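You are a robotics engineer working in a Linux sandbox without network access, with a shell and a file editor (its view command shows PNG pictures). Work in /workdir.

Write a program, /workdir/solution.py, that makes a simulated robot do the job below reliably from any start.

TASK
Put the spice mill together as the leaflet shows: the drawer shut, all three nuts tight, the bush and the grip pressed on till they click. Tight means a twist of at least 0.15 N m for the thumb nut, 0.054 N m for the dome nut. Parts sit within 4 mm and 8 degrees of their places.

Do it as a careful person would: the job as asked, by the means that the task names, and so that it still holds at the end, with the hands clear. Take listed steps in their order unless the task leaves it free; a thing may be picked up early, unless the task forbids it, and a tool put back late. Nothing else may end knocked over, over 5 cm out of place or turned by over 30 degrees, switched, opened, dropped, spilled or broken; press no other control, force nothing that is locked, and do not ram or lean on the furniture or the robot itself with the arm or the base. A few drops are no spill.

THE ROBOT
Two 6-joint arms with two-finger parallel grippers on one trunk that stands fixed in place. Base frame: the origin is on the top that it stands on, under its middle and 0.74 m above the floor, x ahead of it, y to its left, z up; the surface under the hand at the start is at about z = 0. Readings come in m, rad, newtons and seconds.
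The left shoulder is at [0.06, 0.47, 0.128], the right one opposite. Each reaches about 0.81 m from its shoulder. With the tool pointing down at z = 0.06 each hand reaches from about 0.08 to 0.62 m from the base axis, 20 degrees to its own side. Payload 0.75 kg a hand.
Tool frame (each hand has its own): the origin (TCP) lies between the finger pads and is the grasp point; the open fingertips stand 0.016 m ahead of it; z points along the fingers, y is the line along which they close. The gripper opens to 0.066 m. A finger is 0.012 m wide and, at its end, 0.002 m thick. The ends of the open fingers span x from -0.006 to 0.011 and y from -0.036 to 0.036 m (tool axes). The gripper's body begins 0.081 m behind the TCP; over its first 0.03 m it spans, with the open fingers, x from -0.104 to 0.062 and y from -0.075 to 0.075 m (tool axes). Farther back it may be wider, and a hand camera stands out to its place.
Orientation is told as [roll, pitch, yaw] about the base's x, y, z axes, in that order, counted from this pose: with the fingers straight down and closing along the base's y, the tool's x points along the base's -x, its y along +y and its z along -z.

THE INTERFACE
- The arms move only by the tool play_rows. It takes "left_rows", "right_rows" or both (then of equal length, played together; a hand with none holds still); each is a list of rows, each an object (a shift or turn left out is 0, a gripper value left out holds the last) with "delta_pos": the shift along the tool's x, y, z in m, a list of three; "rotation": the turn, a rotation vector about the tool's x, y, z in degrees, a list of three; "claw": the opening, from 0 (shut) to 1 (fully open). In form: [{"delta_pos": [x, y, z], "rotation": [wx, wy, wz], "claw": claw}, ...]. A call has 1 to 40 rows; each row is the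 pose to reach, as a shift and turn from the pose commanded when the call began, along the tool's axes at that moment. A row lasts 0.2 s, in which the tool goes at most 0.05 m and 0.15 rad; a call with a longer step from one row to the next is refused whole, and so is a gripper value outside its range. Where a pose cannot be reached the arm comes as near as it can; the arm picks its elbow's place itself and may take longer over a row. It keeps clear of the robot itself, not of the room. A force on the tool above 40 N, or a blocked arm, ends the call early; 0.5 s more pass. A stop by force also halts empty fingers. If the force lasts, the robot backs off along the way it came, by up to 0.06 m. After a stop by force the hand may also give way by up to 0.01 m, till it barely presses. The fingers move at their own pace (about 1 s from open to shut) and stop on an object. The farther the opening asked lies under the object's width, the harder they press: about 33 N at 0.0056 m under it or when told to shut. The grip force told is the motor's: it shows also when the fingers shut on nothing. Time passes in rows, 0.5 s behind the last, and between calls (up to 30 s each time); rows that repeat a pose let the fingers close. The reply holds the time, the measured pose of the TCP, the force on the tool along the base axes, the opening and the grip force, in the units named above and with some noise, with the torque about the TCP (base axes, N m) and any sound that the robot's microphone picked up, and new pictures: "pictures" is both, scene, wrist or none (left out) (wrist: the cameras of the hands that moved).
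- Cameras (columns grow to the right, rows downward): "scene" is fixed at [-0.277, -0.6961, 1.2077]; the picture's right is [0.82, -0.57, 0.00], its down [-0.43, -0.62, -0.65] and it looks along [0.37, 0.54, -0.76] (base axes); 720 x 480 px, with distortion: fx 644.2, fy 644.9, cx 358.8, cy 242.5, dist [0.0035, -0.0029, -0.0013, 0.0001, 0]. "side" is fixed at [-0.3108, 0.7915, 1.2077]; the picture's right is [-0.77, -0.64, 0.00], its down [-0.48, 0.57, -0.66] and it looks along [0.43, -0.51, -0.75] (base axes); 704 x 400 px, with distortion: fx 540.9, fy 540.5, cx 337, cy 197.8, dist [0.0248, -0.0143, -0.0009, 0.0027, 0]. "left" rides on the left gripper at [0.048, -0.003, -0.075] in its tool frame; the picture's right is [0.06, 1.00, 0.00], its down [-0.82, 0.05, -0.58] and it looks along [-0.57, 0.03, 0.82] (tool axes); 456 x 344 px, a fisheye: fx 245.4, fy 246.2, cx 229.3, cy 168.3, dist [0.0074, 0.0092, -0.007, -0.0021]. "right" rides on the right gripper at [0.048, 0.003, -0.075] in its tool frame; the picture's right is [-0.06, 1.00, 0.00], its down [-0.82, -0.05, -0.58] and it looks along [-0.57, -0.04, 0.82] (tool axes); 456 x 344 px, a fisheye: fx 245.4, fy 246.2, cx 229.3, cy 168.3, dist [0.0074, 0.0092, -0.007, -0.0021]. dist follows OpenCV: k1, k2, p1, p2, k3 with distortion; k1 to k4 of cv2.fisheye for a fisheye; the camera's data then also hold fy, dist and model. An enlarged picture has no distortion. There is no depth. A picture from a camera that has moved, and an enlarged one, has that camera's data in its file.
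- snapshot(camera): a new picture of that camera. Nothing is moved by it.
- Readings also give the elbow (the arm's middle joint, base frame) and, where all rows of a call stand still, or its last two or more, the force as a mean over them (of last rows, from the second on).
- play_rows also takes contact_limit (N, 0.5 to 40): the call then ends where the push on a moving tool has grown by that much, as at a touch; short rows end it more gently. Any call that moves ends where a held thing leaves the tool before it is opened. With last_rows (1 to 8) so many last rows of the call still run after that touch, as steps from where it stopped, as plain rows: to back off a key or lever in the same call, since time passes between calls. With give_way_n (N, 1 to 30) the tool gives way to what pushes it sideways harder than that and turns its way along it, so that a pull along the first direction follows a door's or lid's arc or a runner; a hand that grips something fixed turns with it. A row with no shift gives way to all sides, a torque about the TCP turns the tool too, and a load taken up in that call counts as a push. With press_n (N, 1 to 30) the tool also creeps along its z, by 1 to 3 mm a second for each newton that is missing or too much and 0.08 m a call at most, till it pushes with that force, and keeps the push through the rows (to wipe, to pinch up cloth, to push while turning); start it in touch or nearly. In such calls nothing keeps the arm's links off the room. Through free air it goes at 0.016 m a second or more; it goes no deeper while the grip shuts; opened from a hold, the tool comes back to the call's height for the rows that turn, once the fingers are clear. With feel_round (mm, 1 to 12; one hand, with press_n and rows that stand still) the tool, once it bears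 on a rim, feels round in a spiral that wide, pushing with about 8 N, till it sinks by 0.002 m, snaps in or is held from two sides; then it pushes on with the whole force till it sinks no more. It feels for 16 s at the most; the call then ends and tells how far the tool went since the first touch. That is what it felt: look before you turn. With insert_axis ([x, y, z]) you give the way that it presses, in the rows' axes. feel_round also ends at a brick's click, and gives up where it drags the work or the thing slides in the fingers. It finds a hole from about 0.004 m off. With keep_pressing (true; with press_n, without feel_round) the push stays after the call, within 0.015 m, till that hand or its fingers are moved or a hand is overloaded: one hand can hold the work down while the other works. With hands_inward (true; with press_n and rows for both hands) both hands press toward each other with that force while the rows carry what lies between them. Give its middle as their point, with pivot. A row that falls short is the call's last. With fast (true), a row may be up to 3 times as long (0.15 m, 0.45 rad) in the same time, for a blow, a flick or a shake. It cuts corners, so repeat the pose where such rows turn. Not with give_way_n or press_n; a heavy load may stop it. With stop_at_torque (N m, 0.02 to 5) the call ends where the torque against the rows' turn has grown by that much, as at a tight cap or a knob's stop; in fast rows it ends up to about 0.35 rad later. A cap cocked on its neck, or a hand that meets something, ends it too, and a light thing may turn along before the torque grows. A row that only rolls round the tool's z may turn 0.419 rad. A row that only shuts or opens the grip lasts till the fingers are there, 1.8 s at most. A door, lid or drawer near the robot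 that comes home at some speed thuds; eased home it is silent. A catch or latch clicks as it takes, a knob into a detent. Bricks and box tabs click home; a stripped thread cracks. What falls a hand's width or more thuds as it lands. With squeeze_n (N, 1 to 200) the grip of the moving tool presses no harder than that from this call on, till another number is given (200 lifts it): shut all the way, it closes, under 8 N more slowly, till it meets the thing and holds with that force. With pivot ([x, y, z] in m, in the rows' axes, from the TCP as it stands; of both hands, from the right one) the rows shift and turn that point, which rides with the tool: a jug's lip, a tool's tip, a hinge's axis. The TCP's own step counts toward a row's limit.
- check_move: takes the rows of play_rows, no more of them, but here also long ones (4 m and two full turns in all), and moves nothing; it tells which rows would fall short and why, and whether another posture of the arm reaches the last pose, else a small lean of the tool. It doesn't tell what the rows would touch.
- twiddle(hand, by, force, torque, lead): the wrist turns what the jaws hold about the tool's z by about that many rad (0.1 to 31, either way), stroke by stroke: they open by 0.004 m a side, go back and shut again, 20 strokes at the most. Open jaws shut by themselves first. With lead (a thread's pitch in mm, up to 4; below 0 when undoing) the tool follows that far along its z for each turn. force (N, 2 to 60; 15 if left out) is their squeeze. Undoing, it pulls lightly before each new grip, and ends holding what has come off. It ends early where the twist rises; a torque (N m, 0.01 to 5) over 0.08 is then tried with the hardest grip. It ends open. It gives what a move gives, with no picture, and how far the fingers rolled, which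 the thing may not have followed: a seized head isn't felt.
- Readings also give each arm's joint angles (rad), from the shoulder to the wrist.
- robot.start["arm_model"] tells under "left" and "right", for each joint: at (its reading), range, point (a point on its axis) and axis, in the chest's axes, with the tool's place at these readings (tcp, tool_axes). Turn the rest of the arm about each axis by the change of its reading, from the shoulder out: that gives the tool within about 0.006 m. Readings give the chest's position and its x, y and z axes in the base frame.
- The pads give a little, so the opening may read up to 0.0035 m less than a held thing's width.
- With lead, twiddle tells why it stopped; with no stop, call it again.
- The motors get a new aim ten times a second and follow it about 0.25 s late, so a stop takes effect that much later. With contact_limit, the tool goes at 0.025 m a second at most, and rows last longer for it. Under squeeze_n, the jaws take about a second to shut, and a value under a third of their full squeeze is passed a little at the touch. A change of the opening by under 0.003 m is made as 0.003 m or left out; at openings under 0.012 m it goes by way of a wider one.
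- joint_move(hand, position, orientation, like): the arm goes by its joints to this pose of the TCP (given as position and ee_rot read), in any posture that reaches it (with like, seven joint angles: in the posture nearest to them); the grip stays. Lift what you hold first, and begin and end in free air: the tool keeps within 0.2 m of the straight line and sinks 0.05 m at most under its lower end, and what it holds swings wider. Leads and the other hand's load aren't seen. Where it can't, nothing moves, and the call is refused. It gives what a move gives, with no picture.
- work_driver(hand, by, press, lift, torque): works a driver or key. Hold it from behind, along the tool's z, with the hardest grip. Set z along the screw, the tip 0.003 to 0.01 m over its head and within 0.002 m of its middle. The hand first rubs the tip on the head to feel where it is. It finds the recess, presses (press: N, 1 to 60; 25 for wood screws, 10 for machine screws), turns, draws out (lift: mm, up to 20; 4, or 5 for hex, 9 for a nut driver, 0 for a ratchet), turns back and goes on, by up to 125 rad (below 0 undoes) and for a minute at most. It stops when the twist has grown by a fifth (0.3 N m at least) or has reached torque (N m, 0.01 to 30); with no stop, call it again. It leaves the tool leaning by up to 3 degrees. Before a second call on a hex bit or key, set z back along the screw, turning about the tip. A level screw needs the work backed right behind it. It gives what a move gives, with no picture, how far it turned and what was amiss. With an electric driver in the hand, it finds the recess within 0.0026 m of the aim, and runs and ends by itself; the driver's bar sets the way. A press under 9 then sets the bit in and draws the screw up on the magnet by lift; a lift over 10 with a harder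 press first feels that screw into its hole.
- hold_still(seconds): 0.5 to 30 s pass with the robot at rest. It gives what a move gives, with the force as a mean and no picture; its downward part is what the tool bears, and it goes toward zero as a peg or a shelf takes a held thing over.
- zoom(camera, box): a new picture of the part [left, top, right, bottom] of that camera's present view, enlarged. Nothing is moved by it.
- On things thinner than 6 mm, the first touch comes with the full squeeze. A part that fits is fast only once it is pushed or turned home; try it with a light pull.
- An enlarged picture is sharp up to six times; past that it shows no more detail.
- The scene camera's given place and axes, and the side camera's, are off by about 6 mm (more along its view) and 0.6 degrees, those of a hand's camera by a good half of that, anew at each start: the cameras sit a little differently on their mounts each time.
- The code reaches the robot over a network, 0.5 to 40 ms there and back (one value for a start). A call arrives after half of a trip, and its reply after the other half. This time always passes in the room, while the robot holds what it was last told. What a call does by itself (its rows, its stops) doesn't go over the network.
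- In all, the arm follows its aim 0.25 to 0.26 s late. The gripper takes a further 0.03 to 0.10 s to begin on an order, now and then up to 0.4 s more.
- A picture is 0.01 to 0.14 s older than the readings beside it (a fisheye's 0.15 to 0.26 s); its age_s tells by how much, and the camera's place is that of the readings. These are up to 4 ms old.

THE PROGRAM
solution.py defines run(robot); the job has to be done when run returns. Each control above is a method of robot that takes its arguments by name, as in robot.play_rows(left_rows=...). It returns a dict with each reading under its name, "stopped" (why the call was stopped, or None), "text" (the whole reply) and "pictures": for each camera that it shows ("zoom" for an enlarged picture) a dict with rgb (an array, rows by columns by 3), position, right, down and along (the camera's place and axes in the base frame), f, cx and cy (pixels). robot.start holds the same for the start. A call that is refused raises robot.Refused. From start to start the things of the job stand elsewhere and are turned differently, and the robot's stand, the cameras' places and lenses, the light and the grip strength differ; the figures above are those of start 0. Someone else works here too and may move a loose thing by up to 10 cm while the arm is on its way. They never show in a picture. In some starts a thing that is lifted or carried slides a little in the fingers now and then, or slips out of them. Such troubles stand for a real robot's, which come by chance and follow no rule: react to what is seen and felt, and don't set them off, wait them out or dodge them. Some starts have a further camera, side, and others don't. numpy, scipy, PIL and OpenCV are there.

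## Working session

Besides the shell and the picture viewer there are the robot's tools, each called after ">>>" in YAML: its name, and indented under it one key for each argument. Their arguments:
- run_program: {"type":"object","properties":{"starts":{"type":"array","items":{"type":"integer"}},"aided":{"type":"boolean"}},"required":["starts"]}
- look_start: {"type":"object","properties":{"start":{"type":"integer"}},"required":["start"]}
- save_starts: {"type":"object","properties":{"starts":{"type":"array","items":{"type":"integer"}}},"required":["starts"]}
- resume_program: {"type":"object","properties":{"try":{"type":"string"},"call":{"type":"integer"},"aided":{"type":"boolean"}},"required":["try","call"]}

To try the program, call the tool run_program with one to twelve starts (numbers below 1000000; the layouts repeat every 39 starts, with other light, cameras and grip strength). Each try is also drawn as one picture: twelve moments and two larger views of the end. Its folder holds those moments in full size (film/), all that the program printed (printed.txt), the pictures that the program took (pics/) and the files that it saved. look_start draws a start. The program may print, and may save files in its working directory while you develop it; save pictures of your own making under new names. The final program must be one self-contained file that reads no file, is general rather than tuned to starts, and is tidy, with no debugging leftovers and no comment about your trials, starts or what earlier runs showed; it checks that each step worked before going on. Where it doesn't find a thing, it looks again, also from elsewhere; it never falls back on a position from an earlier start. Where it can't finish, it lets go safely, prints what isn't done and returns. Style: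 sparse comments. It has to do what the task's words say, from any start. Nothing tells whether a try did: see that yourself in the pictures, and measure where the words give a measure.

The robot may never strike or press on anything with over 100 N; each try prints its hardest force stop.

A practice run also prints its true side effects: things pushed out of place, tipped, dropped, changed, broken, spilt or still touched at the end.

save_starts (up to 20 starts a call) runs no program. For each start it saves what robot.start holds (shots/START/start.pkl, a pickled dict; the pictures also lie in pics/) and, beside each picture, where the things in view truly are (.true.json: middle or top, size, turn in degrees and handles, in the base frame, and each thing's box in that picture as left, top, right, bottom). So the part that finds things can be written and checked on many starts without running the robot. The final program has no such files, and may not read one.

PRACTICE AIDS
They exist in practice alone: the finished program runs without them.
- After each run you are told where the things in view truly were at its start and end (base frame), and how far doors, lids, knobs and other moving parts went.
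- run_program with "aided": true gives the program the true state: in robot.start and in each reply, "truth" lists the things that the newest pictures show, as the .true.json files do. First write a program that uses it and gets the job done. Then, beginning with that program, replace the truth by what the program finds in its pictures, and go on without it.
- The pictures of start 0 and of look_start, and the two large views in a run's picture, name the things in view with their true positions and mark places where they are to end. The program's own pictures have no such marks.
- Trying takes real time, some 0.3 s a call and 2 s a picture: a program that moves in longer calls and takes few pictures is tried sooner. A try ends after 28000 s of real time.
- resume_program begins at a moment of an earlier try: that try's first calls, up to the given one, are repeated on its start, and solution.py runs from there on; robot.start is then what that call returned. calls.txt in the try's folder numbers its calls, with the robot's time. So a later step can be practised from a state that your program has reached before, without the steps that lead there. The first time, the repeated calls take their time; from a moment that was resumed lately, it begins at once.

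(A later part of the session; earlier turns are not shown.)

>>> run_program:
  starts: [103,78,79,82,85,87,88,94,96,99,102,115]
  aided: true

```text
start 103: the program ran to its end; ended at 1537 s after 1129 calls; force stops 0; side effects: none; picture: runs/037_start103/film.png
truly, at the start (base frame, m): mill drawer middle [0.246, 0.181, 0.021], turned -1.0 degrees; grinding spindle middle [0.062, 0.184, 0.01], turned 5.0 degrees; grinding ring middle [0.095, 0.001, 0.01], turned 176.0 degrees; brass hopper middle [0.238, 0.34, 0.018], turned 65.0 degrees; mill bridge middle [0.007, 0.216, 0.006], turned 89.0 degrees; spacer middle [0.175, -0.129, 0.006], turned 5.0 degrees; notched collar middle [0.233, -0.378, 0.005], turned -109.0 degrees; mill crank middle [0.118, -0.227, 0.012], turned 138.0 degrees; thumb nut middle [0.125, 0.069, 0.007], turned -9.0 degrees; thumb nut middle [0.313, -0.218, 0.007], turned 172.0 degrees; nylon bush middle [0.238, -0.28, 0.009], turned 19.0 degrees; dome nut middle [0.418, -0.205, 0.01], turned 142.0 degrees; crank grip middle [0.374, -0.126, 0.013], turned 91.0 degrees; spindle block middle [0.345, 0.2, 0.011], turned -90.0 degrees; leaflet middle [0.578, -0.054, 0.133], turned -92.0 degrees
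truly, at the end (base frame, m): mill drawer middle [0.213, -0.001, 0.033], turned -90.0 degrees; grinding spindle middle [0.235, 0.001, 0.125], turned -90.0 degrees; grinding ring middle [0.235, 0.0, 0.097], turned 111.0 degrees; brass hopper middle [0.234, 0.0, 0.112], turned -142.0 degrees; mill bridge middle [0.235, 0.001, 0.137], turned 90.0 degrees; spacer middle [0.235, 0.001, 0.157], turned -25.0 degrees; notched collar middle [0.235, 0.001, 0.167], turned -53.0 degrees; mill crank middle [0.235, -0.038, 0.182], turned -90.0 degrees; thumb nut middle [0.235, 0.062, 0.147], turned 40.0 degrees; thumb nut middle [0.235, -0.062, 0.147], turned 18.0 degrees; nylon bush middle [0.235, 0.001, 0.143], turned 40.0 degrees; dome nut middle [0.235, 0.001, 0.193], turned 156.0 degrees; crank grip middle [0.235, -0.08, 0.194], turned -29.0 degrees; spindle block middle [0.345, 0.2, 0.011], turned -90.0 degrees; oregano jar middle [0.625, -0.56, 0.046], turned -76.0 degrees; split peas jar middle [0.615, 0.65, 0.09], turned -85.0 degrees

start 78: the program ran to its end; ended at 1368 s after 945 calls; force stops 0; side effects: none; picture: runs/037_start78/film.png
truly, at the start (base frame, m): mill drawer middle [0.104, 0.1, 0.021], turned -91.0 degrees; grinding spindle middle [0.306, 0.481, 0.01], turned 40.0 degrees; grinding ring middle [0.201, -0.002, 0.01], turned -79.0 degrees; brass hopper middle [0.101, 0.286, 0.018], turned -2.0 degrees; mill bridge middle [0.378, 0.332, 0.006], turned 153.0 degrees; spacer middle [0.274, -0.114, 0.006], turned -139.0 degrees; notched collar middle [0.211, -0.126, 0.005], turned 119.0 degrees; mill crank middle [0.392, -0.149, 0.012], turned 67.0 degrees; thumb nut middle [0.44, -0.027, 0.007], turned 46.0 degrees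; thumb nut middle [0.44, -0.36, 0.007], turned -18.0 degrees; nylon bush middle [0.197, -0.062, 0.009], turned 127.0 degrees; dome nut middle [0.237, -0.208, 0.01], turned -45.0 degrees; crank grip middle [0.329, -0.413, 0.013], turned -1.0 degrees; spindle block middle [0.445, 0.2, 0.011], turned -90.0 degrees; split peas jar middle [0.715, 0.65, 0.09], turned -85.0 degrees
truly, at the end (base frame, m): mill drawer middle [0.313, -0.001, 0.033], turned -90.0 degrees; grinding spindle middle [0.335, 0.001, 0.125], turned -177.0 degrees; grinding ring middle [0.335, 0.001, 0.097], turned 176.0 degrees; brass hopper middle [0.335, 0.0, 0.112], turned -165.0 degrees; mill bridge middle [0.335, 0.0, 0.137], turned 90.0 degrees; spacer middle [0.335, 0.001, 0.157], turned 177.0 degrees; notched collar middle [0.336, 0.0, 0.167], turned 100.0 degrees; mill crank middle [0.336, -0.038, 0.182], turned -90.0 degrees; thumb nut middle [0.335, 0.062, 0.147], turned -20.0 degrees; thumb nut middle [0.335, -0.062, 0.147], turned 150.0 degrees; nylon bush middle [0.335, 0.001, 0.143], turned 141.0 degrees; dome nut middle [0.336, 0.001, 0.193], turned -142.0 degrees; crank grip middle [0.336, -0.08, 0.194], turned -69.0 degrees; spindle block middle [0.445, 0.2, 0.011], turned -90.0 degrees

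start 79: the program ran to its end; ended at 1304 s after 992 calls; force stops 0; side effects: none; picture: runs/037_start79/film.png
truly, at the start (base frame, m): mill drawer middle [0.164, 0.17, 0.021], turned 59.0 degrees; grinding spindle middle [0.483, 0.256, 0.01], turned -124.0 degrees; grinding ring middle [0.28, 0.16, 0.01], turned 4.0 degrees; brass hopper middle [0.411, 0.43, 0.018], turned -4.0 degrees; mill bridge middle [0.218, 0.447, 0.006], turned -67.0 degrees; spacer middle [0.197, 0.049, 0.006], turned 111.0 degrees; notched collar middle [0.213, -0.113, 0.005], turned -81.0 degrees; mill crank middle [0.178, -0.358, 0.012], turned 166.0 degrees; thumb nut middle [0.416, -0.485, 0.007], turned 123.0 degrees; thumb nut middle [0.438, -0.178, 0.007], turned 23.0 degrees; nylon bush middle [0.373, -0.155, 0.009], turned -15.0 degrees; dome nut middle [0.354, -0.411, 0.01], turned -38.0 degrees; crank grip middle [0.487, -0.309, 0.013], turned 8.0 degrees; spindle block middle [0.445, 0.2, 0.011], turned -90.0 degrees; leaflet middle [0.658, -0.013, 0.133], turned -88.0 degrees
truly, at the end (base frame, m): mill drawer middle [0.313, -0.001, 0.033], turned -90.0 degrees; grinding spindle middle [0.334, 0.0, 0.125], turned 1.0 degrees; grinding ring middle [0.335, 0.0, 0.097], turned 79.0 degrees; brass hopper middle [0.335, -0.001, 0.112], turned 131.0 degrees; mill bridge middle [0.334, 0.0, 0.137], turned 90.0 degrees; spacer middle [0.334, 0.0, 0.157], turned 95.0 degrees; notched collar middle [0.334, 0.0, 0.167], turned -74.0 degrees; mill crank middle [0.335, -0.039, 0.181], turned -89.0 degrees; thumb nut middle [0.335, -0.062, 0.147], turned -46.0 degrees; thumb nut middle [0.335, 0.062, 0.147], turned 122.0 degrees; nylon bush middle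 [0.334, 0.0, 0.143], turned -27.0 degrees; dome nut middle [0.334, 0.0, 0.193], turned -57.0 degrees; crank grip middle [0.336, -0.081, 0.194], turned -49.0 degrees; spindle block middle [0.445, 0.2, 0.011], turned -90.0 degrees

start 82: the program ran to its end; ended at 1305 s after 932 calls; force stops 0; side effects: none; picture: runs/037_start82/film.png
truly, at the start (base frame, m): mill drawer middle [0.179, 0.233, 0.021], turned 82.0 degrees; grinding spindle middle [0.412, 0.114, 0.01], turned -132.0 degrees; grinding ring middle [0.295, 0.272, 0.01], turned -142.0 degrees; brass hopper middle [0.284, 0.384, 0.018], turned 165.0 degrees; mill bridge middle [0.412, 0.398, 0.006], turned 63.0 degrees; spacer middle [0.205, -0.326, 0.006], turned 108.0 degrees; notched collar middle [0.355, -0.151, 0.005], turned -121.0 degrees; mill crank middle [0.158, -0.109, 0.012], turned 59.0 degrees; thumb nut middle [0.252, 0.116, 0.007], turned -159.0 degrees; thumb nut middle [0.418, -0.359, 0.007], turned 155.0 degrees; nylon bush middle [0.213, -0.023, 0.009], turned 63.0 degrees; dome nut middle [0.355, -0.268, 0.01], turned 26.0 degrees; crank grip middle [0.414, -0.215, 0.013], turned 79.0 degrees; spindle block middle [0.445, 0.2, 0.011], turned -90.0 degrees; leaflet middle [0.665, 0.01, 0.133], turned -100.0 degrees
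truly, at the end (base frame, m): mill drawer middle [0.313, -0.001, 0.033], turned -90.0 degrees; grinding spindle middle [0.335, -0.001, 0.125], turned -1.0 degrees; grinding ring middle [0.335, 0.0, 0.097], turned 99.0 degrees; brass hopper middle [0.335, 0.0, 0.112], turned -58.0 degrees; mill bridge middle [0.335, 0.0, 0.137], turned -90.0 degrees; spacer middle [0.335, -0.001, 0.157], turned -150.0 degrees; notched collar middle [0.335, -0.002, 0.167], turned -149.0 degrees; mill crank middle [0.334, -0.041, 0.181], turned -91.0 degrees; thumb nut middle [0.335, 0.062, 0.147], turned 4.0 degrees; thumb nut middle [0.335, -0.062, 0.147], turned -26.0 degrees; nylon bush middle [0.335, -0.001, 0.143], turned 157.0 degrees; dome nut middle [0.335, -0.002, 0.193], turned -11.0 degrees; crank grip middle [0.333, -0.083, 0.193], turned -20.0 degrees; spindle block middle [0.445, 0.2, 0.011], turned -90.0 degrees

start 85: the program ran to its end; ended at 1436 s after 979 calls; force stops 0; side effects: none; picture: runs/037_start85/film.png
truly, at the start (base frame, m): mill drawer middle [0.276, 0.06, 0.021], turned 91.0 degrees; grinding spindle middle [0.425, 0.046, 0.01], turned 78.0 degrees; grinding ring middle [0.158, 0.02, 0.01], turned -21.0 degrees; brass hopper middle [0.133, 0.235, 0.018], turned 27.0 degrees; mill bridge middle [0.325, 0.415, 0.006], turned 15.0 degrees; spacer middle [0.328, -0.393, 0.006], turned 37.0 degrees; notched collar middle [0.221, -0.197, 0.005], turned -158.0 degrees; mill crank middle [0.461, -0.102, 0.012], turned 122.0 degrees; thumb nut middle [0.206, -0.056, 0.007], turned -7.0 degrees; thumb nut middle [0.14, -0.091, 0.007], turned -21.0 degrees; nylon bush middle [0.253, -0.285, 0.009], turned -97.0 degrees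; dome nut middle [0.325, -0.293, 0.01], turned 128.0 degrees; crank grip middle [0.068, -0.287, 0.013], turned 24.0 degrees; leaflet middle [0.657, -0.21, 0.133], turned -79.0 degrees
truly, at the end (base frame, m): mill drawer middle [0.313, -0.099, 0.033], turned -90.0 degrees; grinding spindle middle [0.335, -0.101, 0.125], turned -90.0 degrees; grinding ring middle [0.335, -0.1, 0.097], turned 81.0 degrees; brass hopper middle [0.335, -0.1, 0.112], turned -136.0 degrees; mill bridge middle [0.335, -0.101, 0.137], turned -90.0 degrees; spacer middle [0.335, -0.101, 0.157], turned 94.0 degrees; notched collar middle [0.334, -0.102, 0.167], turned -168.0 degrees; mill crank middle [0.335, -0.141, 0.181], turned -90.0 degrees; thumb nut middle [0.335, -0.162, 0.147], turned 145.0 degrees; thumb nut middle [0.335, -0.038, 0.147], turned 164.0 degrees; nylon bush middle [0.335, -0.101, 0.143], turned -82.0 degrees; dome nut middle [0.334, -0.102, 0.193], turned -142.0 degrees; crank grip middle [0.335, -0.182, 0.193], turned 113.0 degrees

start 87: the program ran to its end; ended at 1561 s after 1116 calls; force stops 0; side effects: none; picture: runs/037_start87/film.png
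truly, at the start (base frame, m): mill drawer middle [0.134, 0.067, 0.021], turned 74.0 degrees; grinding spindle middle [0.267, 0.499, 0.01], turned 139.0 degrees; grinding ring middle [0.452, 0.07, 0.01], turned 159.0 degrees; brass hopper middle [0.287, 0.222, 0.018], turned 77.0 degrees; mill bridge middle [0.579, 0.247, 0.006], turned 20.0 degrees; spacer middle [0.441, -0.089, 0.006], turned 36.0 degrees; notched collar middle [0.244, -0.262, 0.005], turned 44.0 degrees; mill crank middle [0.394, -0.199, 0.012], turned -55.0 degrees; thumb nut middle [0.257, -0.386, 0.007], turned -56.0 degrees; thumb nut middle [0.245, -0.079, 0.007], turned 84.0 degrees; nylon bush middle [0.488, -0.219, 0.009], turned -174.0 degrees; dome nut middle [0.423, -0.405, 0.01], turned -152.0 degrees; crank grip middle [0.257, -0.178, 0.013], turned -139.0 degrees; spindle block middle [0.445, 0.2, 0.011], turned -90.0 degrees; leaflet middle [0.624, -0.101, 0.133], turned -89.0 degrees
truly, at the end (base frame, m): mill drawer middle [0.313, -0.001, 0.033], turned -90.0 degrees; grinding spindle middle [0.335, 0.0, 0.125], turned -91.0 degrees; grinding ring middle [0.336, 0.0, 0.097], turned 176.0 degrees; brass hopper middle [0.336, -0.001, 0.112], turned -162.0 degrees; mill bridge middle [0.335, 0.0, 0.137], turned -90.0 degrees; spacer middle [0.335, 0.0, 0.157], turned 143.0 degrees; notched collar middle [0.336, -0.001, 0.167], turned 155.0 degrees; mill crank middle [0.335, -0.039, 0.181], turned -91.0 degrees; thumb nut middle [0.335, -0.062, 0.147], turned 133.0 degrees; thumb nut middle [0.335, 0.062, 0.147], turned 38.0 degrees; nylon bush middle [0.335, 0.0, 0.143], turned -145.0 degrees; dome nut middle [0.336, 0.0, 0.193], turned 98.0 degrees; crank grip middle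 [0.334, -0.081, 0.194], turned -17.0 degrees; spindle block middle [0.445, 0.2, 0.011], turned -90.0 degrees

start 88: the program ran to its end; ended at 1521 s after 1073 calls; force stops 0; side effects: none; picture: runs/037_start88/film.png
truly, at the start (base frame, m): mill drawer middle [0.188, 0.028, 0.021], turned 81.0 degrees; grinding spindle middle [0.414, 0.07, 0.01], turned 177.0 degrees; grinding ring middle [0.196, 0.146, 0.01], turned -60.0 degrees; brass hopper middle [0.287, 0.445, 0.018], turned -89.0 degrees; mill bridge middle [0.309, 0.564, 0.006], turned -157.0 degrees; spacer middle [0.164, -0.295, 0.006], turned -3.0 degrees; notched collar middle [0.311, -0.322, 0.005], turned 26.0 degrees; mill crank middle [0.424, -0.106, 0.012], turned -44.0 degrees; thumb nut middle [0.347, -0.047, 0.007], turned 73.0 degrees; thumb nut middle [0.196, -0.105, 0.007], turned -71.0 degrees; nylon bush middle [0.464, 0.104, 0.009], turned 110.0 degrees; dome nut middle [0.353, -0.186, 0.01], turned 119.0 degrees; crank grip middle [0.414, -0.191, 0.013], turned -153.0 degrees; spindle block middle [0.445, 0.3, 0.011], turned -90.0 degrees; leaflet middle [0.659, 0.145, 0.133], turned -97.0 degrees
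truly, at the end (base frame, m): mill drawer middle [0.313, 0.099, 0.033], turned -90.0 degrees; grinding spindle middle [0.334, 0.101, 0.125], turned 92.0 degrees; grinding ring middle [0.337, 0.1, 0.097], turned -162.0 degrees; brass hopper middle [0.338, 0.1, 0.112], turned 46.0 degrees; mill bridge middle [0.334, 0.1, 0.137], turned 90.0 degrees; spacer middle [0.334, 0.101, 0.157], turned -53.0 degrees; notched collar middle [0.334, 0.1, 0.167], turned 25.0 degrees; mill crank middle [0.335, 0.061, 0.182], turned -88.0 degrees; thumb nut middle [0.335, 0.162, 0.147], turned -152.0 degrees; thumb nut middle [0.335, 0.038, 0.147], turned 78.0 degrees; nylon bush middle [0.334, 0.1, 0.143], turned 118.0 degrees; dome nut middle [0.334, 0.101, 0.193], turned 166.0 degrees; crank grip middle [0.337, 0.02, 0.194], turned -49.0 degrees; spindle block middle [0.445, 0.3, 0.011], turned -90.0 degrees

start 94: the program ran to its end; ended at 1402 s after 1033 calls; force stops 1, the hardest at 41 N; side effects: none; picture: runs/037_start94/film.png
truly, at the start (base frame, m): mill drawer middle [0.129, -0.019, 0.021], turned 162.0 degrees; grinding spindle middle [0.285, 0.117, 0.01], turned -51.0 degrees; grinding ring middle [0.128, 0.219, 0.01], turned -178.0 degrees; brass hopper middle [0.299, 0.25, 0.018], turned -2.0 degrees; mill bridge middle [0.425, 0.403, 0.006], turned 66.0 degrees; spacer middle [0.506, -0.312, 0.006], turned -179.0 degrees; notched collar middle [0.139, -0.176, 0.005], turned 69.0 degrees; mill crank middle [0.324, -0.205, 0.012], turned -150.0 degrees; thumb nut middle [0.373, -0.287, 0.007], turned 173.0 degrees; thumb nut middle [0.493, -0.16, 0.007], turned -107.0 degrees; nylon bush middle [0.481, 0.037, 0.009], turned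 100.0 degrees; dome nut middle [0.473, -0.229, 0.01], turned 138.0 degrees; crank grip middle [0.367, -0.129, 0.013], turned -8.0 degrees; spindle block middle [0.445, 0.2, 0.011], turned -90.0 degrees; leaflet middle [0.646, 0.063, 0.133], turned -86.0 degrees
truly, at the end (base frame, m): mill drawer middle [0.313, 0.001, 0.033], turned -90.0 degrees; grinding spindle middle [0.335, -0.001, 0.125], turned -91.0 degrees; grinding ring middle [0.335, 0.001, 0.097], turned -105.0 degrees; brass hopper middle [0.335, 0.0, 0.112], turned 163.0 degrees; mill bridge middle [0.336, 0.0, 0.137], turned 90.0 degrees; spacer middle [0.336, -0.001, 0.157], turned -126.0 degrees; notched collar middle [0.336, -0.002, 0.167], turned -53.0 degrees; mill crank middle [0.335, -0.041, 0.181], turned -91.0 degrees; thumb nut middle [0.335, -0.062, 0.147], turned 7.0 degrees; thumb nut middle [0.335, 0.062, 0.147], turned -52.0 degrees; nylon bush middle [0.336, -0.001, 0.143], turned 89.0 degrees; dome nut middle [0.336, -0.002, 0.193], turned 63.0 degrees; crank grip middle [0.334, -0.083, 0.193], turned -14.0 degrees; spindle block middle [0.445, 0.2, 0.011], turned -90.0 degrees

start 96: the program ran to its end; ended at 1186 s after 865 calls; force stops 0; side effects: none; picture: runs/037_start96/film.png
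truly, at the start (base frame, m): mill drawer middle [0.153, -0.035, 0.021], turned -147.0 degrees; grinding spindle middle [0.486, -0.208, 0.01], turned -159.0 degrees; grinding ring middle [0.476, 0.261, 0.01], turned 163.0 degrees; brass hopper middle [0.235, 0.105, 0.018], turned -134.0 degrees; mill bridge middle [0.146, 0.331, 0.006], turned -162.0 degrees; spacer middle [0.386, -0.225, 0.006], turned 94.0 degrees; notched collar middle [0.373, -0.289, 0.005], turned 49.0 degrees; mill crank middle [0.151, -0.289, 0.012], turned -84.0 degrees; thumb nut middle [0.501, -0.324, 0.007], turned -95.0 degrees; thumb nut middle [0.481, -0.062, 0.007], turned -111.0 degrees; nylon bush middle [0.371, -0.484, 0.009], turned 18.0 degrees; dome nut middle [0.448, -0.119, 0.01], turned 177.0 degrees; crank grip middle [0.32, -0.399, 0.013], turned -73.0 degrees; split peas jar middle [0.715, 0.55, 0.09], turned -85.0 degrees
truly, at the end (base frame, m): mill drawer middle [0.313, -0.099, 0.033], turned -90.0 degrees; grinding spindle middle [0.336, -0.101, 0.125], turned 91.0 degrees; grinding ring middle [0.335, -0.099, 0.097], turned -148.0 degrees; brass hopper middle [0.335, -0.101, 0.112], turned 15.0 degrees; mill bridge middle [0.335, -0.101, 0.137], turned -90.0 degrees; spacer middle [0.336, -0.101, 0.157], turned 81.0 degrees; notched collar middle [0.336, -0.102, 0.167], turned 66.0 degrees; mill crank middle [0.336, -0.141, 0.181], turned -89.0 degrees; thumb nut middle [0.335, -0.162, 0.147], turned 73.0 degrees; thumb nut middle [0.335, -0.038, 0.147], turned 46.0 degrees; nylon bush middle [0.335, -0.101, 0.143], turned 81.0 degrees; dome nut middle [0.336, -0.102, 0.193], turned -58.0 degrees; crank grip middle [0.337, -0.182, 0.193], turned -40.0 degrees

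start 99: the program ran to its end; ended at 1459 s after 1050 calls; force stops 0; side effects: none; picture: runs/037_start99/film.png
truly, at the start (base frame, m): mill drawer middle [0.226, 0.25, 0.021], turned 14.0 degrees; grinding spindle middle [0.545, 0.464, 0.01], turned -12.0 degrees; grinding ring middle [0.239, 0.435, 0.01], turned -20.0 degrees; brass hopper middle [0.097, 0.25, 0.018], turned -166.0 degrees; mill bridge middle [0.409, 0.437, 0.006], turned 26.0 degrees; spacer middle [0.383, -0.264, 0.006], turned 79.0 degrees; notched collar middle [0.223, -0.055, 0.005], turned -120.0 degrees; mill crank middle [0.164, 0.126, 0.012], turned -154.0 degrees; thumb nut middle [0.459, 0.043, 0.007], turned -5.0 degrees; thumb nut middle [0.074, -0.125, 0.007], turned -20.0 degrees; nylon bush middle [0.375, -0.021, 0.009], turned -148.0 degrees; dome nut middle [0.516, -0.227, 0.01], turned 67.0 degrees; crank grip middle [0.368, -0.152, 0.013], turned -129.0 degrees; spindle block middle [0.445, 0.3, 0.011], turned -90.0 degrees; leaflet middle [0.654, 0.045, 0.133], turned -80.0 degrees
truly, at the end (base frame, m): mill drawer middle [0.313, 0.099, 0.033], turned -90.0 degrees; grinding spindle middle [0.335, 0.099, 0.125], turned -90.0 degrees; grinding ring middle [0.334, 0.101, 0.097], turned 12.0 degrees; brass hopper middle [0.334, 0.1, 0.112], turned 43.0 degrees; mill bridge middle [0.335, 0.099, 0.137], turned -90.0 degrees; spacer middle [0.335, 0.099, 0.157], turned 30.0 degrees; notched collar middle [0.335, 0.098, 0.167], turned -123.0 degrees; mill crank middle [0.335, 0.059, 0.181], turned -90.0 degrees; thumb nut middle [0.335, 0.162, 0.147], turned 128.0 degrees; thumb nut middle [0.335, 0.038, 0.147], turned 130.0 degrees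; nylon bush middle [0.335, 0.099, 0.143], turned -143.0 degrees; dome nut middle [0.335, 0.098, 0.193], turned 167.0 degrees; crank grip middle [0.335, 0.017, 0.193], turned 167.0 degrees; spindle block middle [0.445, 0.3, 0.011], turned -90.0 degrees

start 102: the program ran to its end; ended at 1319 s after 953 calls; force stops 0; side effects: none; picture: runs/037_start102/film.png
truly, at the start (base frame, m): mill drawer middle [0.178, 0.095, 0.021], turned -176.0 degrees; grinding spindle middle [0.517, -0.066, 0.01], turned 175.0 degrees; grinding ring middle [0.248, 0.367, 0.01], turned -155.0 degrees; brass hopper middle [0.491, 0.239, 0.018], turned 14.0 degrees; mill bridge middle [0.336, 0.16, 0.006], turned -61.0 degrees; spacer middle [0.257, -0.378, 0.006], turned 68.0 degrees; notched collar middle [0.31, -0.259, 0.005], turned -159.0 degrees; mill crank middle [0.496, -0.413, 0.012], turned -137.0 degrees; thumb nut middle [0.452, -0.104, 0.007], turned 39.0 degrees; thumb nut middle [0.137, -0.245, 0.007], turned -151.0 degrees; nylon bush middle [0.436, -0.003, 0.009], turned 168.0 degrees; dome nut middle [0.222, -0.116, 0.01], turned -22.0 degrees; crank grip middle [0.495, -0.222, 0.013], turned 46.0 degrees; split peas jar middle [0.715, 0.55, 0.09], turned -85.0 degrees; leaflet middle [0.665, -0.109, 0.133], turned -85.0 degrees
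truly, at the end (base frame, m): mill drawer middle [0.313, -0.099, 0.033], turned -90.0 degrees; grinding spindle middle [0.335, -0.101, 0.125], turned -89.0 degrees; grinding ring middle [0.335, -0.101, 0.097], turned 85.0 degrees; brass hopper middle [0.336, -0.102, 0.112], turned 75.0 degrees; mill bridge middle [0.335, -0.101, 0.137], turned -90.0 degrees; spacer middle [0.335, -0.101, 0.157], turned 94.0 degrees; notched collar middle [0.335, -0.101, 0.167], turned -163.0 degrees; mill crank middle [0.336, -0.141, 0.181], turned -90.0 degrees; thumb nut middle [0.335, -0.038, 0.147], turned -168.0 degrees; thumb nut middle [0.335, -0.162, 0.147], turned -152.0 degrees; nylon bush middle [0.335, -0.101, 0.143], turned 123.0 degrees; dome nut middle [0.335, -0.102, 0.193], turned 47.0 degrees; crank grip middle [0.336, -0.182, 0.193], turned -32.0 degrees

start 115: the program ran to its end; ended at 1343 s after 978 calls; force stops 0; side effects: none; picture: runs/037_start115/film.png
truly, at the start (base frame, m): mill drawer middle [0.142, 0.209, 0.021], turned 58.0 degrees; grinding spindle middle [0.165, -0.071, 0.01], turned -172.0 degrees; grinding ring middle [0.342, 0.399, 0.01], turned 44.0 degrees; brass hopper middle [0.302, 0.152, 0.018], turned -179.0 degrees; mill bridge middle [0.131, 0.336, 0.006], turned 17.0 degrees; spacer middle [0.098, -0.08, 0.006], turned -80.0 degrees; notched collar middle [0.255, -0.325, 0.005], turned -53.0 degrees; mill crank middle [0.247, -0.47, 0.012], turned 174.0 degrees; thumb nut middle [0.223, 0.116, 0.007], turned -173.0 degrees; thumb nut middle [0.064, -0.24, 0.007], turned 21.0 degrees; nylon bush middle [0.288, -0.219, 0.009], turned -35.0 degrees; dome nut middle [0.359, -0.254, 0.01], turned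 165.0 degrees; crank grip middle [0.296, -0.394, 0.013], turned 31.0 degrees
truly, at the end (base frame, m): mill drawer middle [0.263, -0.051, 0.033], turned -90.0 degrees; grinding spindle middle [0.285, -0.051, 0.125], turned 90.0 degrees; grinding ring middle [0.285, -0.051, 0.097], turned -110.0 degrees; brass hopper middle [0.285, -0.051, 0.112], turned -29.0 degrees; mill bridge middle [0.285, -0.051, 0.137], turned 90.0 degrees; spacer middle [0.285, -0.051, 0.157], turned -101.0 degrees; notched collar middle [0.285, -0.052, 0.167], turned -34.0 degrees; mill crank middle [0.286, -0.091, 0.181], turned -90.0 degrees; thumb nut middle [0.285, 0.012, 0.147], turned -108.0 degrees; thumb nut middle [0.285, -0.112, 0.147], turned -134.0 degrees; nylon bush middle [0.285, -0.051, 0.143], turned -17.0 degrees; dome nut middle [0.286, -0.052, 0.193], turned -126.0 degrees; crank grip middle [0.286, -0.133, 0.193], turned 125.0 degrees; spindle block middle [0.395, 0.15, 0.011], turned -90.0 degrees
```

```bash
cd /workdir; cat > sm.sh <<'E'
#!/bin/bash
for d in runs/$1_start*; do
echo "$d: $(grep -E 'caught|tight after' $d/trace.txt | awk '{ if ($2=="caught") printf "c%s ", $3; else printf "T%s | ", $4}') snaps $(grep -c 'heard.*snap' $d/trace.txt) pops $(grep -c 'heard.*pop' $d/trace.txt) $(tail -1 $d/trace.txt | cut -c1-60)"
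grep -E "TROUBLE|FAILED|MISPLACED|fallen|STOP|heard" $d/trace.txt | grep -v -E "torque grew|heard: (snap|pop)$" | cut -c1-170 | sed 's/^/      /'
done
E
chmod +x sm.sh; ./sm.sh 037
```

```text
runs/037_start102: c5.56 T5.20 | c2.36 T5.34 | c6.31 T5.77 |  snaps 3 pops 1 953 == end DONE t 1319.20
      565 STOP play_rows stopped in row 8 (right hand): the held thing left the tool; the commanded pose is now the measured one
      565     heard: thud
      566 TROUBLE the thumb nut slipped out of the fingers
runs/037_start103: c6.22 T5.22 | c4.65 T5.21 | c7.98 T5.97 |  snaps 2 pops 0 1129 == end DONE t 1537.20
      256 TROUBLE the drawer has slid in the fingers
      285 STOP play_rows stopped in row 4 (left hand): the held thing left the tool; the commanded pose is now the measured one
      286 TROUBLE the drawer slipped out of the fingers
      756 TROUBLE the bush does not click
      930 TROUBLE the dome nut has slid in the fingers
runs/037_start115: c5.33 T5.23 | c4.05 T5.24 | c7.17 T5.86 |  snaps 3 pops 1 978 == end DONE t 1343.00
      479 STOP play_rows stopped in row 5 (left hand): the held thing left the tool; the commanded pose is now the measured one
      480 TROUBLE the thumb nut slipped out of the fingers
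      831 STOP play_rows stopped in row 5 (right hand): the held thing left the tool; the commanded pose is now the measured one
      832 TROUBLE the dome nut slipped out of the fingers
      962     heard: snap, pop
runs/037_start78: c5.53 T5.16 | c5.78 T5.41 | c2.26 T5.19 |  snaps 2 pops 0 945 == end DONE t 1368.00
      837 STOP play_rows stopped in row 24 (right hand): the held thing left the tool; the commanded pose is now the measured one
runs/037_start79: c4.01 T5.16 | c5.86 T5.23 | c5.87 T5.88 |  snaps 3 pops 1 992 == end DONE t 1304.30
      177 MISPLACED grip 0.01
      975     heard: snap, pop
runs/037_start82: c5.23 T5.31 | c4.44 T5.19 | c5.42 T5.95 |  snaps 2 pops 1 932 == end DONE t 1305.30
      378 TROUBLE the fingers missed the hopper
      907     heard: snap, snap
runs/037_start85: c3.85 T5.25 | c5.58 T5.20 | c5.84 T5.82 |  snaps 3 pops 1 979 == end DONE t 1435.60
      198 STOP play_rows stopped in row 5 (right hand): the held thing left the tool; the commanded pose is now the measured one
      199 TROUBLE the thumb nut slipped out of the fingers
runs/037_start87: c5.20 T5.23 | c5.76 T5.23 | c7.43 T5.66 |  snaps 2 pops 0 1116 == end DONE t 1561.20
      340 TROUBLE the spindle does not go home
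      446 STOP play_rows stopped in row 5 (left hand): the held thing left the tool; the commanded pose is now the measured one
      447 TROUBLE the hopper slipped out of the fingers
      770 STOP play_rows stopped in row 6 (right hand): the held thing left the tool; the commanded pose is now the measured one
      770     heard: thud
      771 TROUBLE the spacer slipped out of the fingers
      800 STOP play_rows stopped in row 19 (right hand): the held thing left the tool; the commanded pose is now the measured one
      800     heard: thud
      801 TROUBLE the spacer slipped out of the fingers
      932 STOP play_rows stopped in row 7 (right hand): the held thing left the tool; the commanded pose is now the measured one
      932     heard: thud
      933 TROUBLE the crank slipped out of the fingers
runs/037_start88: c-10.42 T5.96 | c5.05 T5.20 | c4.68 T5.50 |  snaps 2 pops 1 1073 == end DONE t 1521.50
      181 MISPLACED drawer 0.03
      211 TROUBLE the fingers missed the drawer
      241 TROUBLE the fingers missed the drawer
      902 STOP play_rows stopped in row 5 (right hand): the held thing left the tool; the commanded pose is now the measured one
      903 TROUBLE the dome nut slipped out of the fingers
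      1052     heard: snap, snap
runs/037_start94: c5.35 T5.26 | c5.62 T5.23 | c5.47 T3.26 | T5.26 |  snaps 4 pops 2 1033 == end DONE t 1402.00
      992 STOP play_rows stopped in row 2 (right hand): the force on the tool passed its limit at 41 N (the readings are from after the stop); the commanded pose is now the mea
      997 TROUBLE the grip does not click
      1015     heard: pop, snap
runs/037_start96: c5.22 T5.22 | c0.14 T5.22 | c5.98 T5.85 |  snaps 3 pops 1 865 == end DONE t 1185.80
      848     heard: snap, pop
runs/037_start99: c5.24 T5.19 | c5.98 T5.31 | c5.29 T6.09 |  snaps 2 pops 1 1050 == end DONE t 1459.10
      674 TROUBLE the bush does not go in
      1031     heard: snap, snap
```

```bash
cd /workdir && ls && wc -l src/*.py && cat final.sh mk.sh sm.sh
```

```text
__pycache__
build.sh
ck.py
cr.py
data.py
dev.py
exp
final.sh
mk.sh
mk2.sh
mont.py
mv.py
old
ov.py
pics
plot.py
runs
shots
sm.sh
solution.py
src
start0
t10.py
t11.py
t12.py
t16.py
t17.py
t18.py
t19.py
t20.py
t21.py
t22.py
t23.py
t24.py
t25.py
t26.py
t27.py
t28.py
t29.py
t30.py
t31.py
t32.py
t33.py
t34.py
t35.py
t36.py
t40.py
t41.py
t42.py
t43.py
t44.py
t45.py
t46.py
t47.py
t48.py
t50.py
t51.py
t52.py
t53.py
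t54.py
t55.py
t56.py
t60.py
t61.py
t62.py
t63.py
t64.py
t65.py
t66.py
t67.py
t68.py
t69.py
t70.py
t71.py
t9.py
v
   307 src/arm.py
   290 src/find.py
   112 src/geo.py
   396 src/job.py
    15 src/main.py
   151 src/parts.py
   146 src/room.py
   210 src/scene.py
   429 src/steps.py
   261 src/vis.py
  2317 total
#!/bin/bash
cd /workdir
cat src/geo.py src/vis.py src/arm.py src/room.py src/parts.py src/scene.py src/find.py src/job.py src/steps.py src/main.py | grep -v -E '^\s*say\(' > solution.py
python3 -m py_compile solution.py; grep -n -E 'say\(|traceback|six\(' solution.py; wc solution.py
#!/bin/bash
# mk.sh [last step] [run dir] [step to resume]
cd /workdir
if [ -n "$2" ]; then R="('/workdir/runs/$2/ck_$3.pkl', '${4:-$3}')"; python3 -c "import pickle;print('call',pickle.load(open('/workdir/runs/$2/ck_$3.pkl','rb'))[0])"; else R=None; fi
printf "\nRESUME = $R\nLAST = '$1'\n" > /tmp/cfg.py
./build.sh src/geo.py src/vis.py src/arm.py src/room.py src/parts.py src/scene.py src/find.py src/job.py src/steps.py exp/log.py exp/mills.py exp/truth.py /tmp/cfg.py exp/dev.py
#!/bin/bash
for d in runs/$1_start*; do
echo "$d: $(grep -E 'caught|tight after' $d/trace.txt | awk '{ if ($2=="caught") printf "c%s ", $3; else printf "T%s | ", $4}') snaps $(grep -c 'heard.*snap' $d/trace.txt) pops $(grep -c 'heard.*pop' $d/trace.txt) $(tail -1 $d/trace.txt | cut -c1-60)"
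grep -E "TROUBLE|FAILED|MISPLACED|fallen|STOP|heard" $d/trace.txt | grep -v -E "torque grew|heard: (snap|pop)$" | cut -c1-170 | sed 's/^/      /'
done
```

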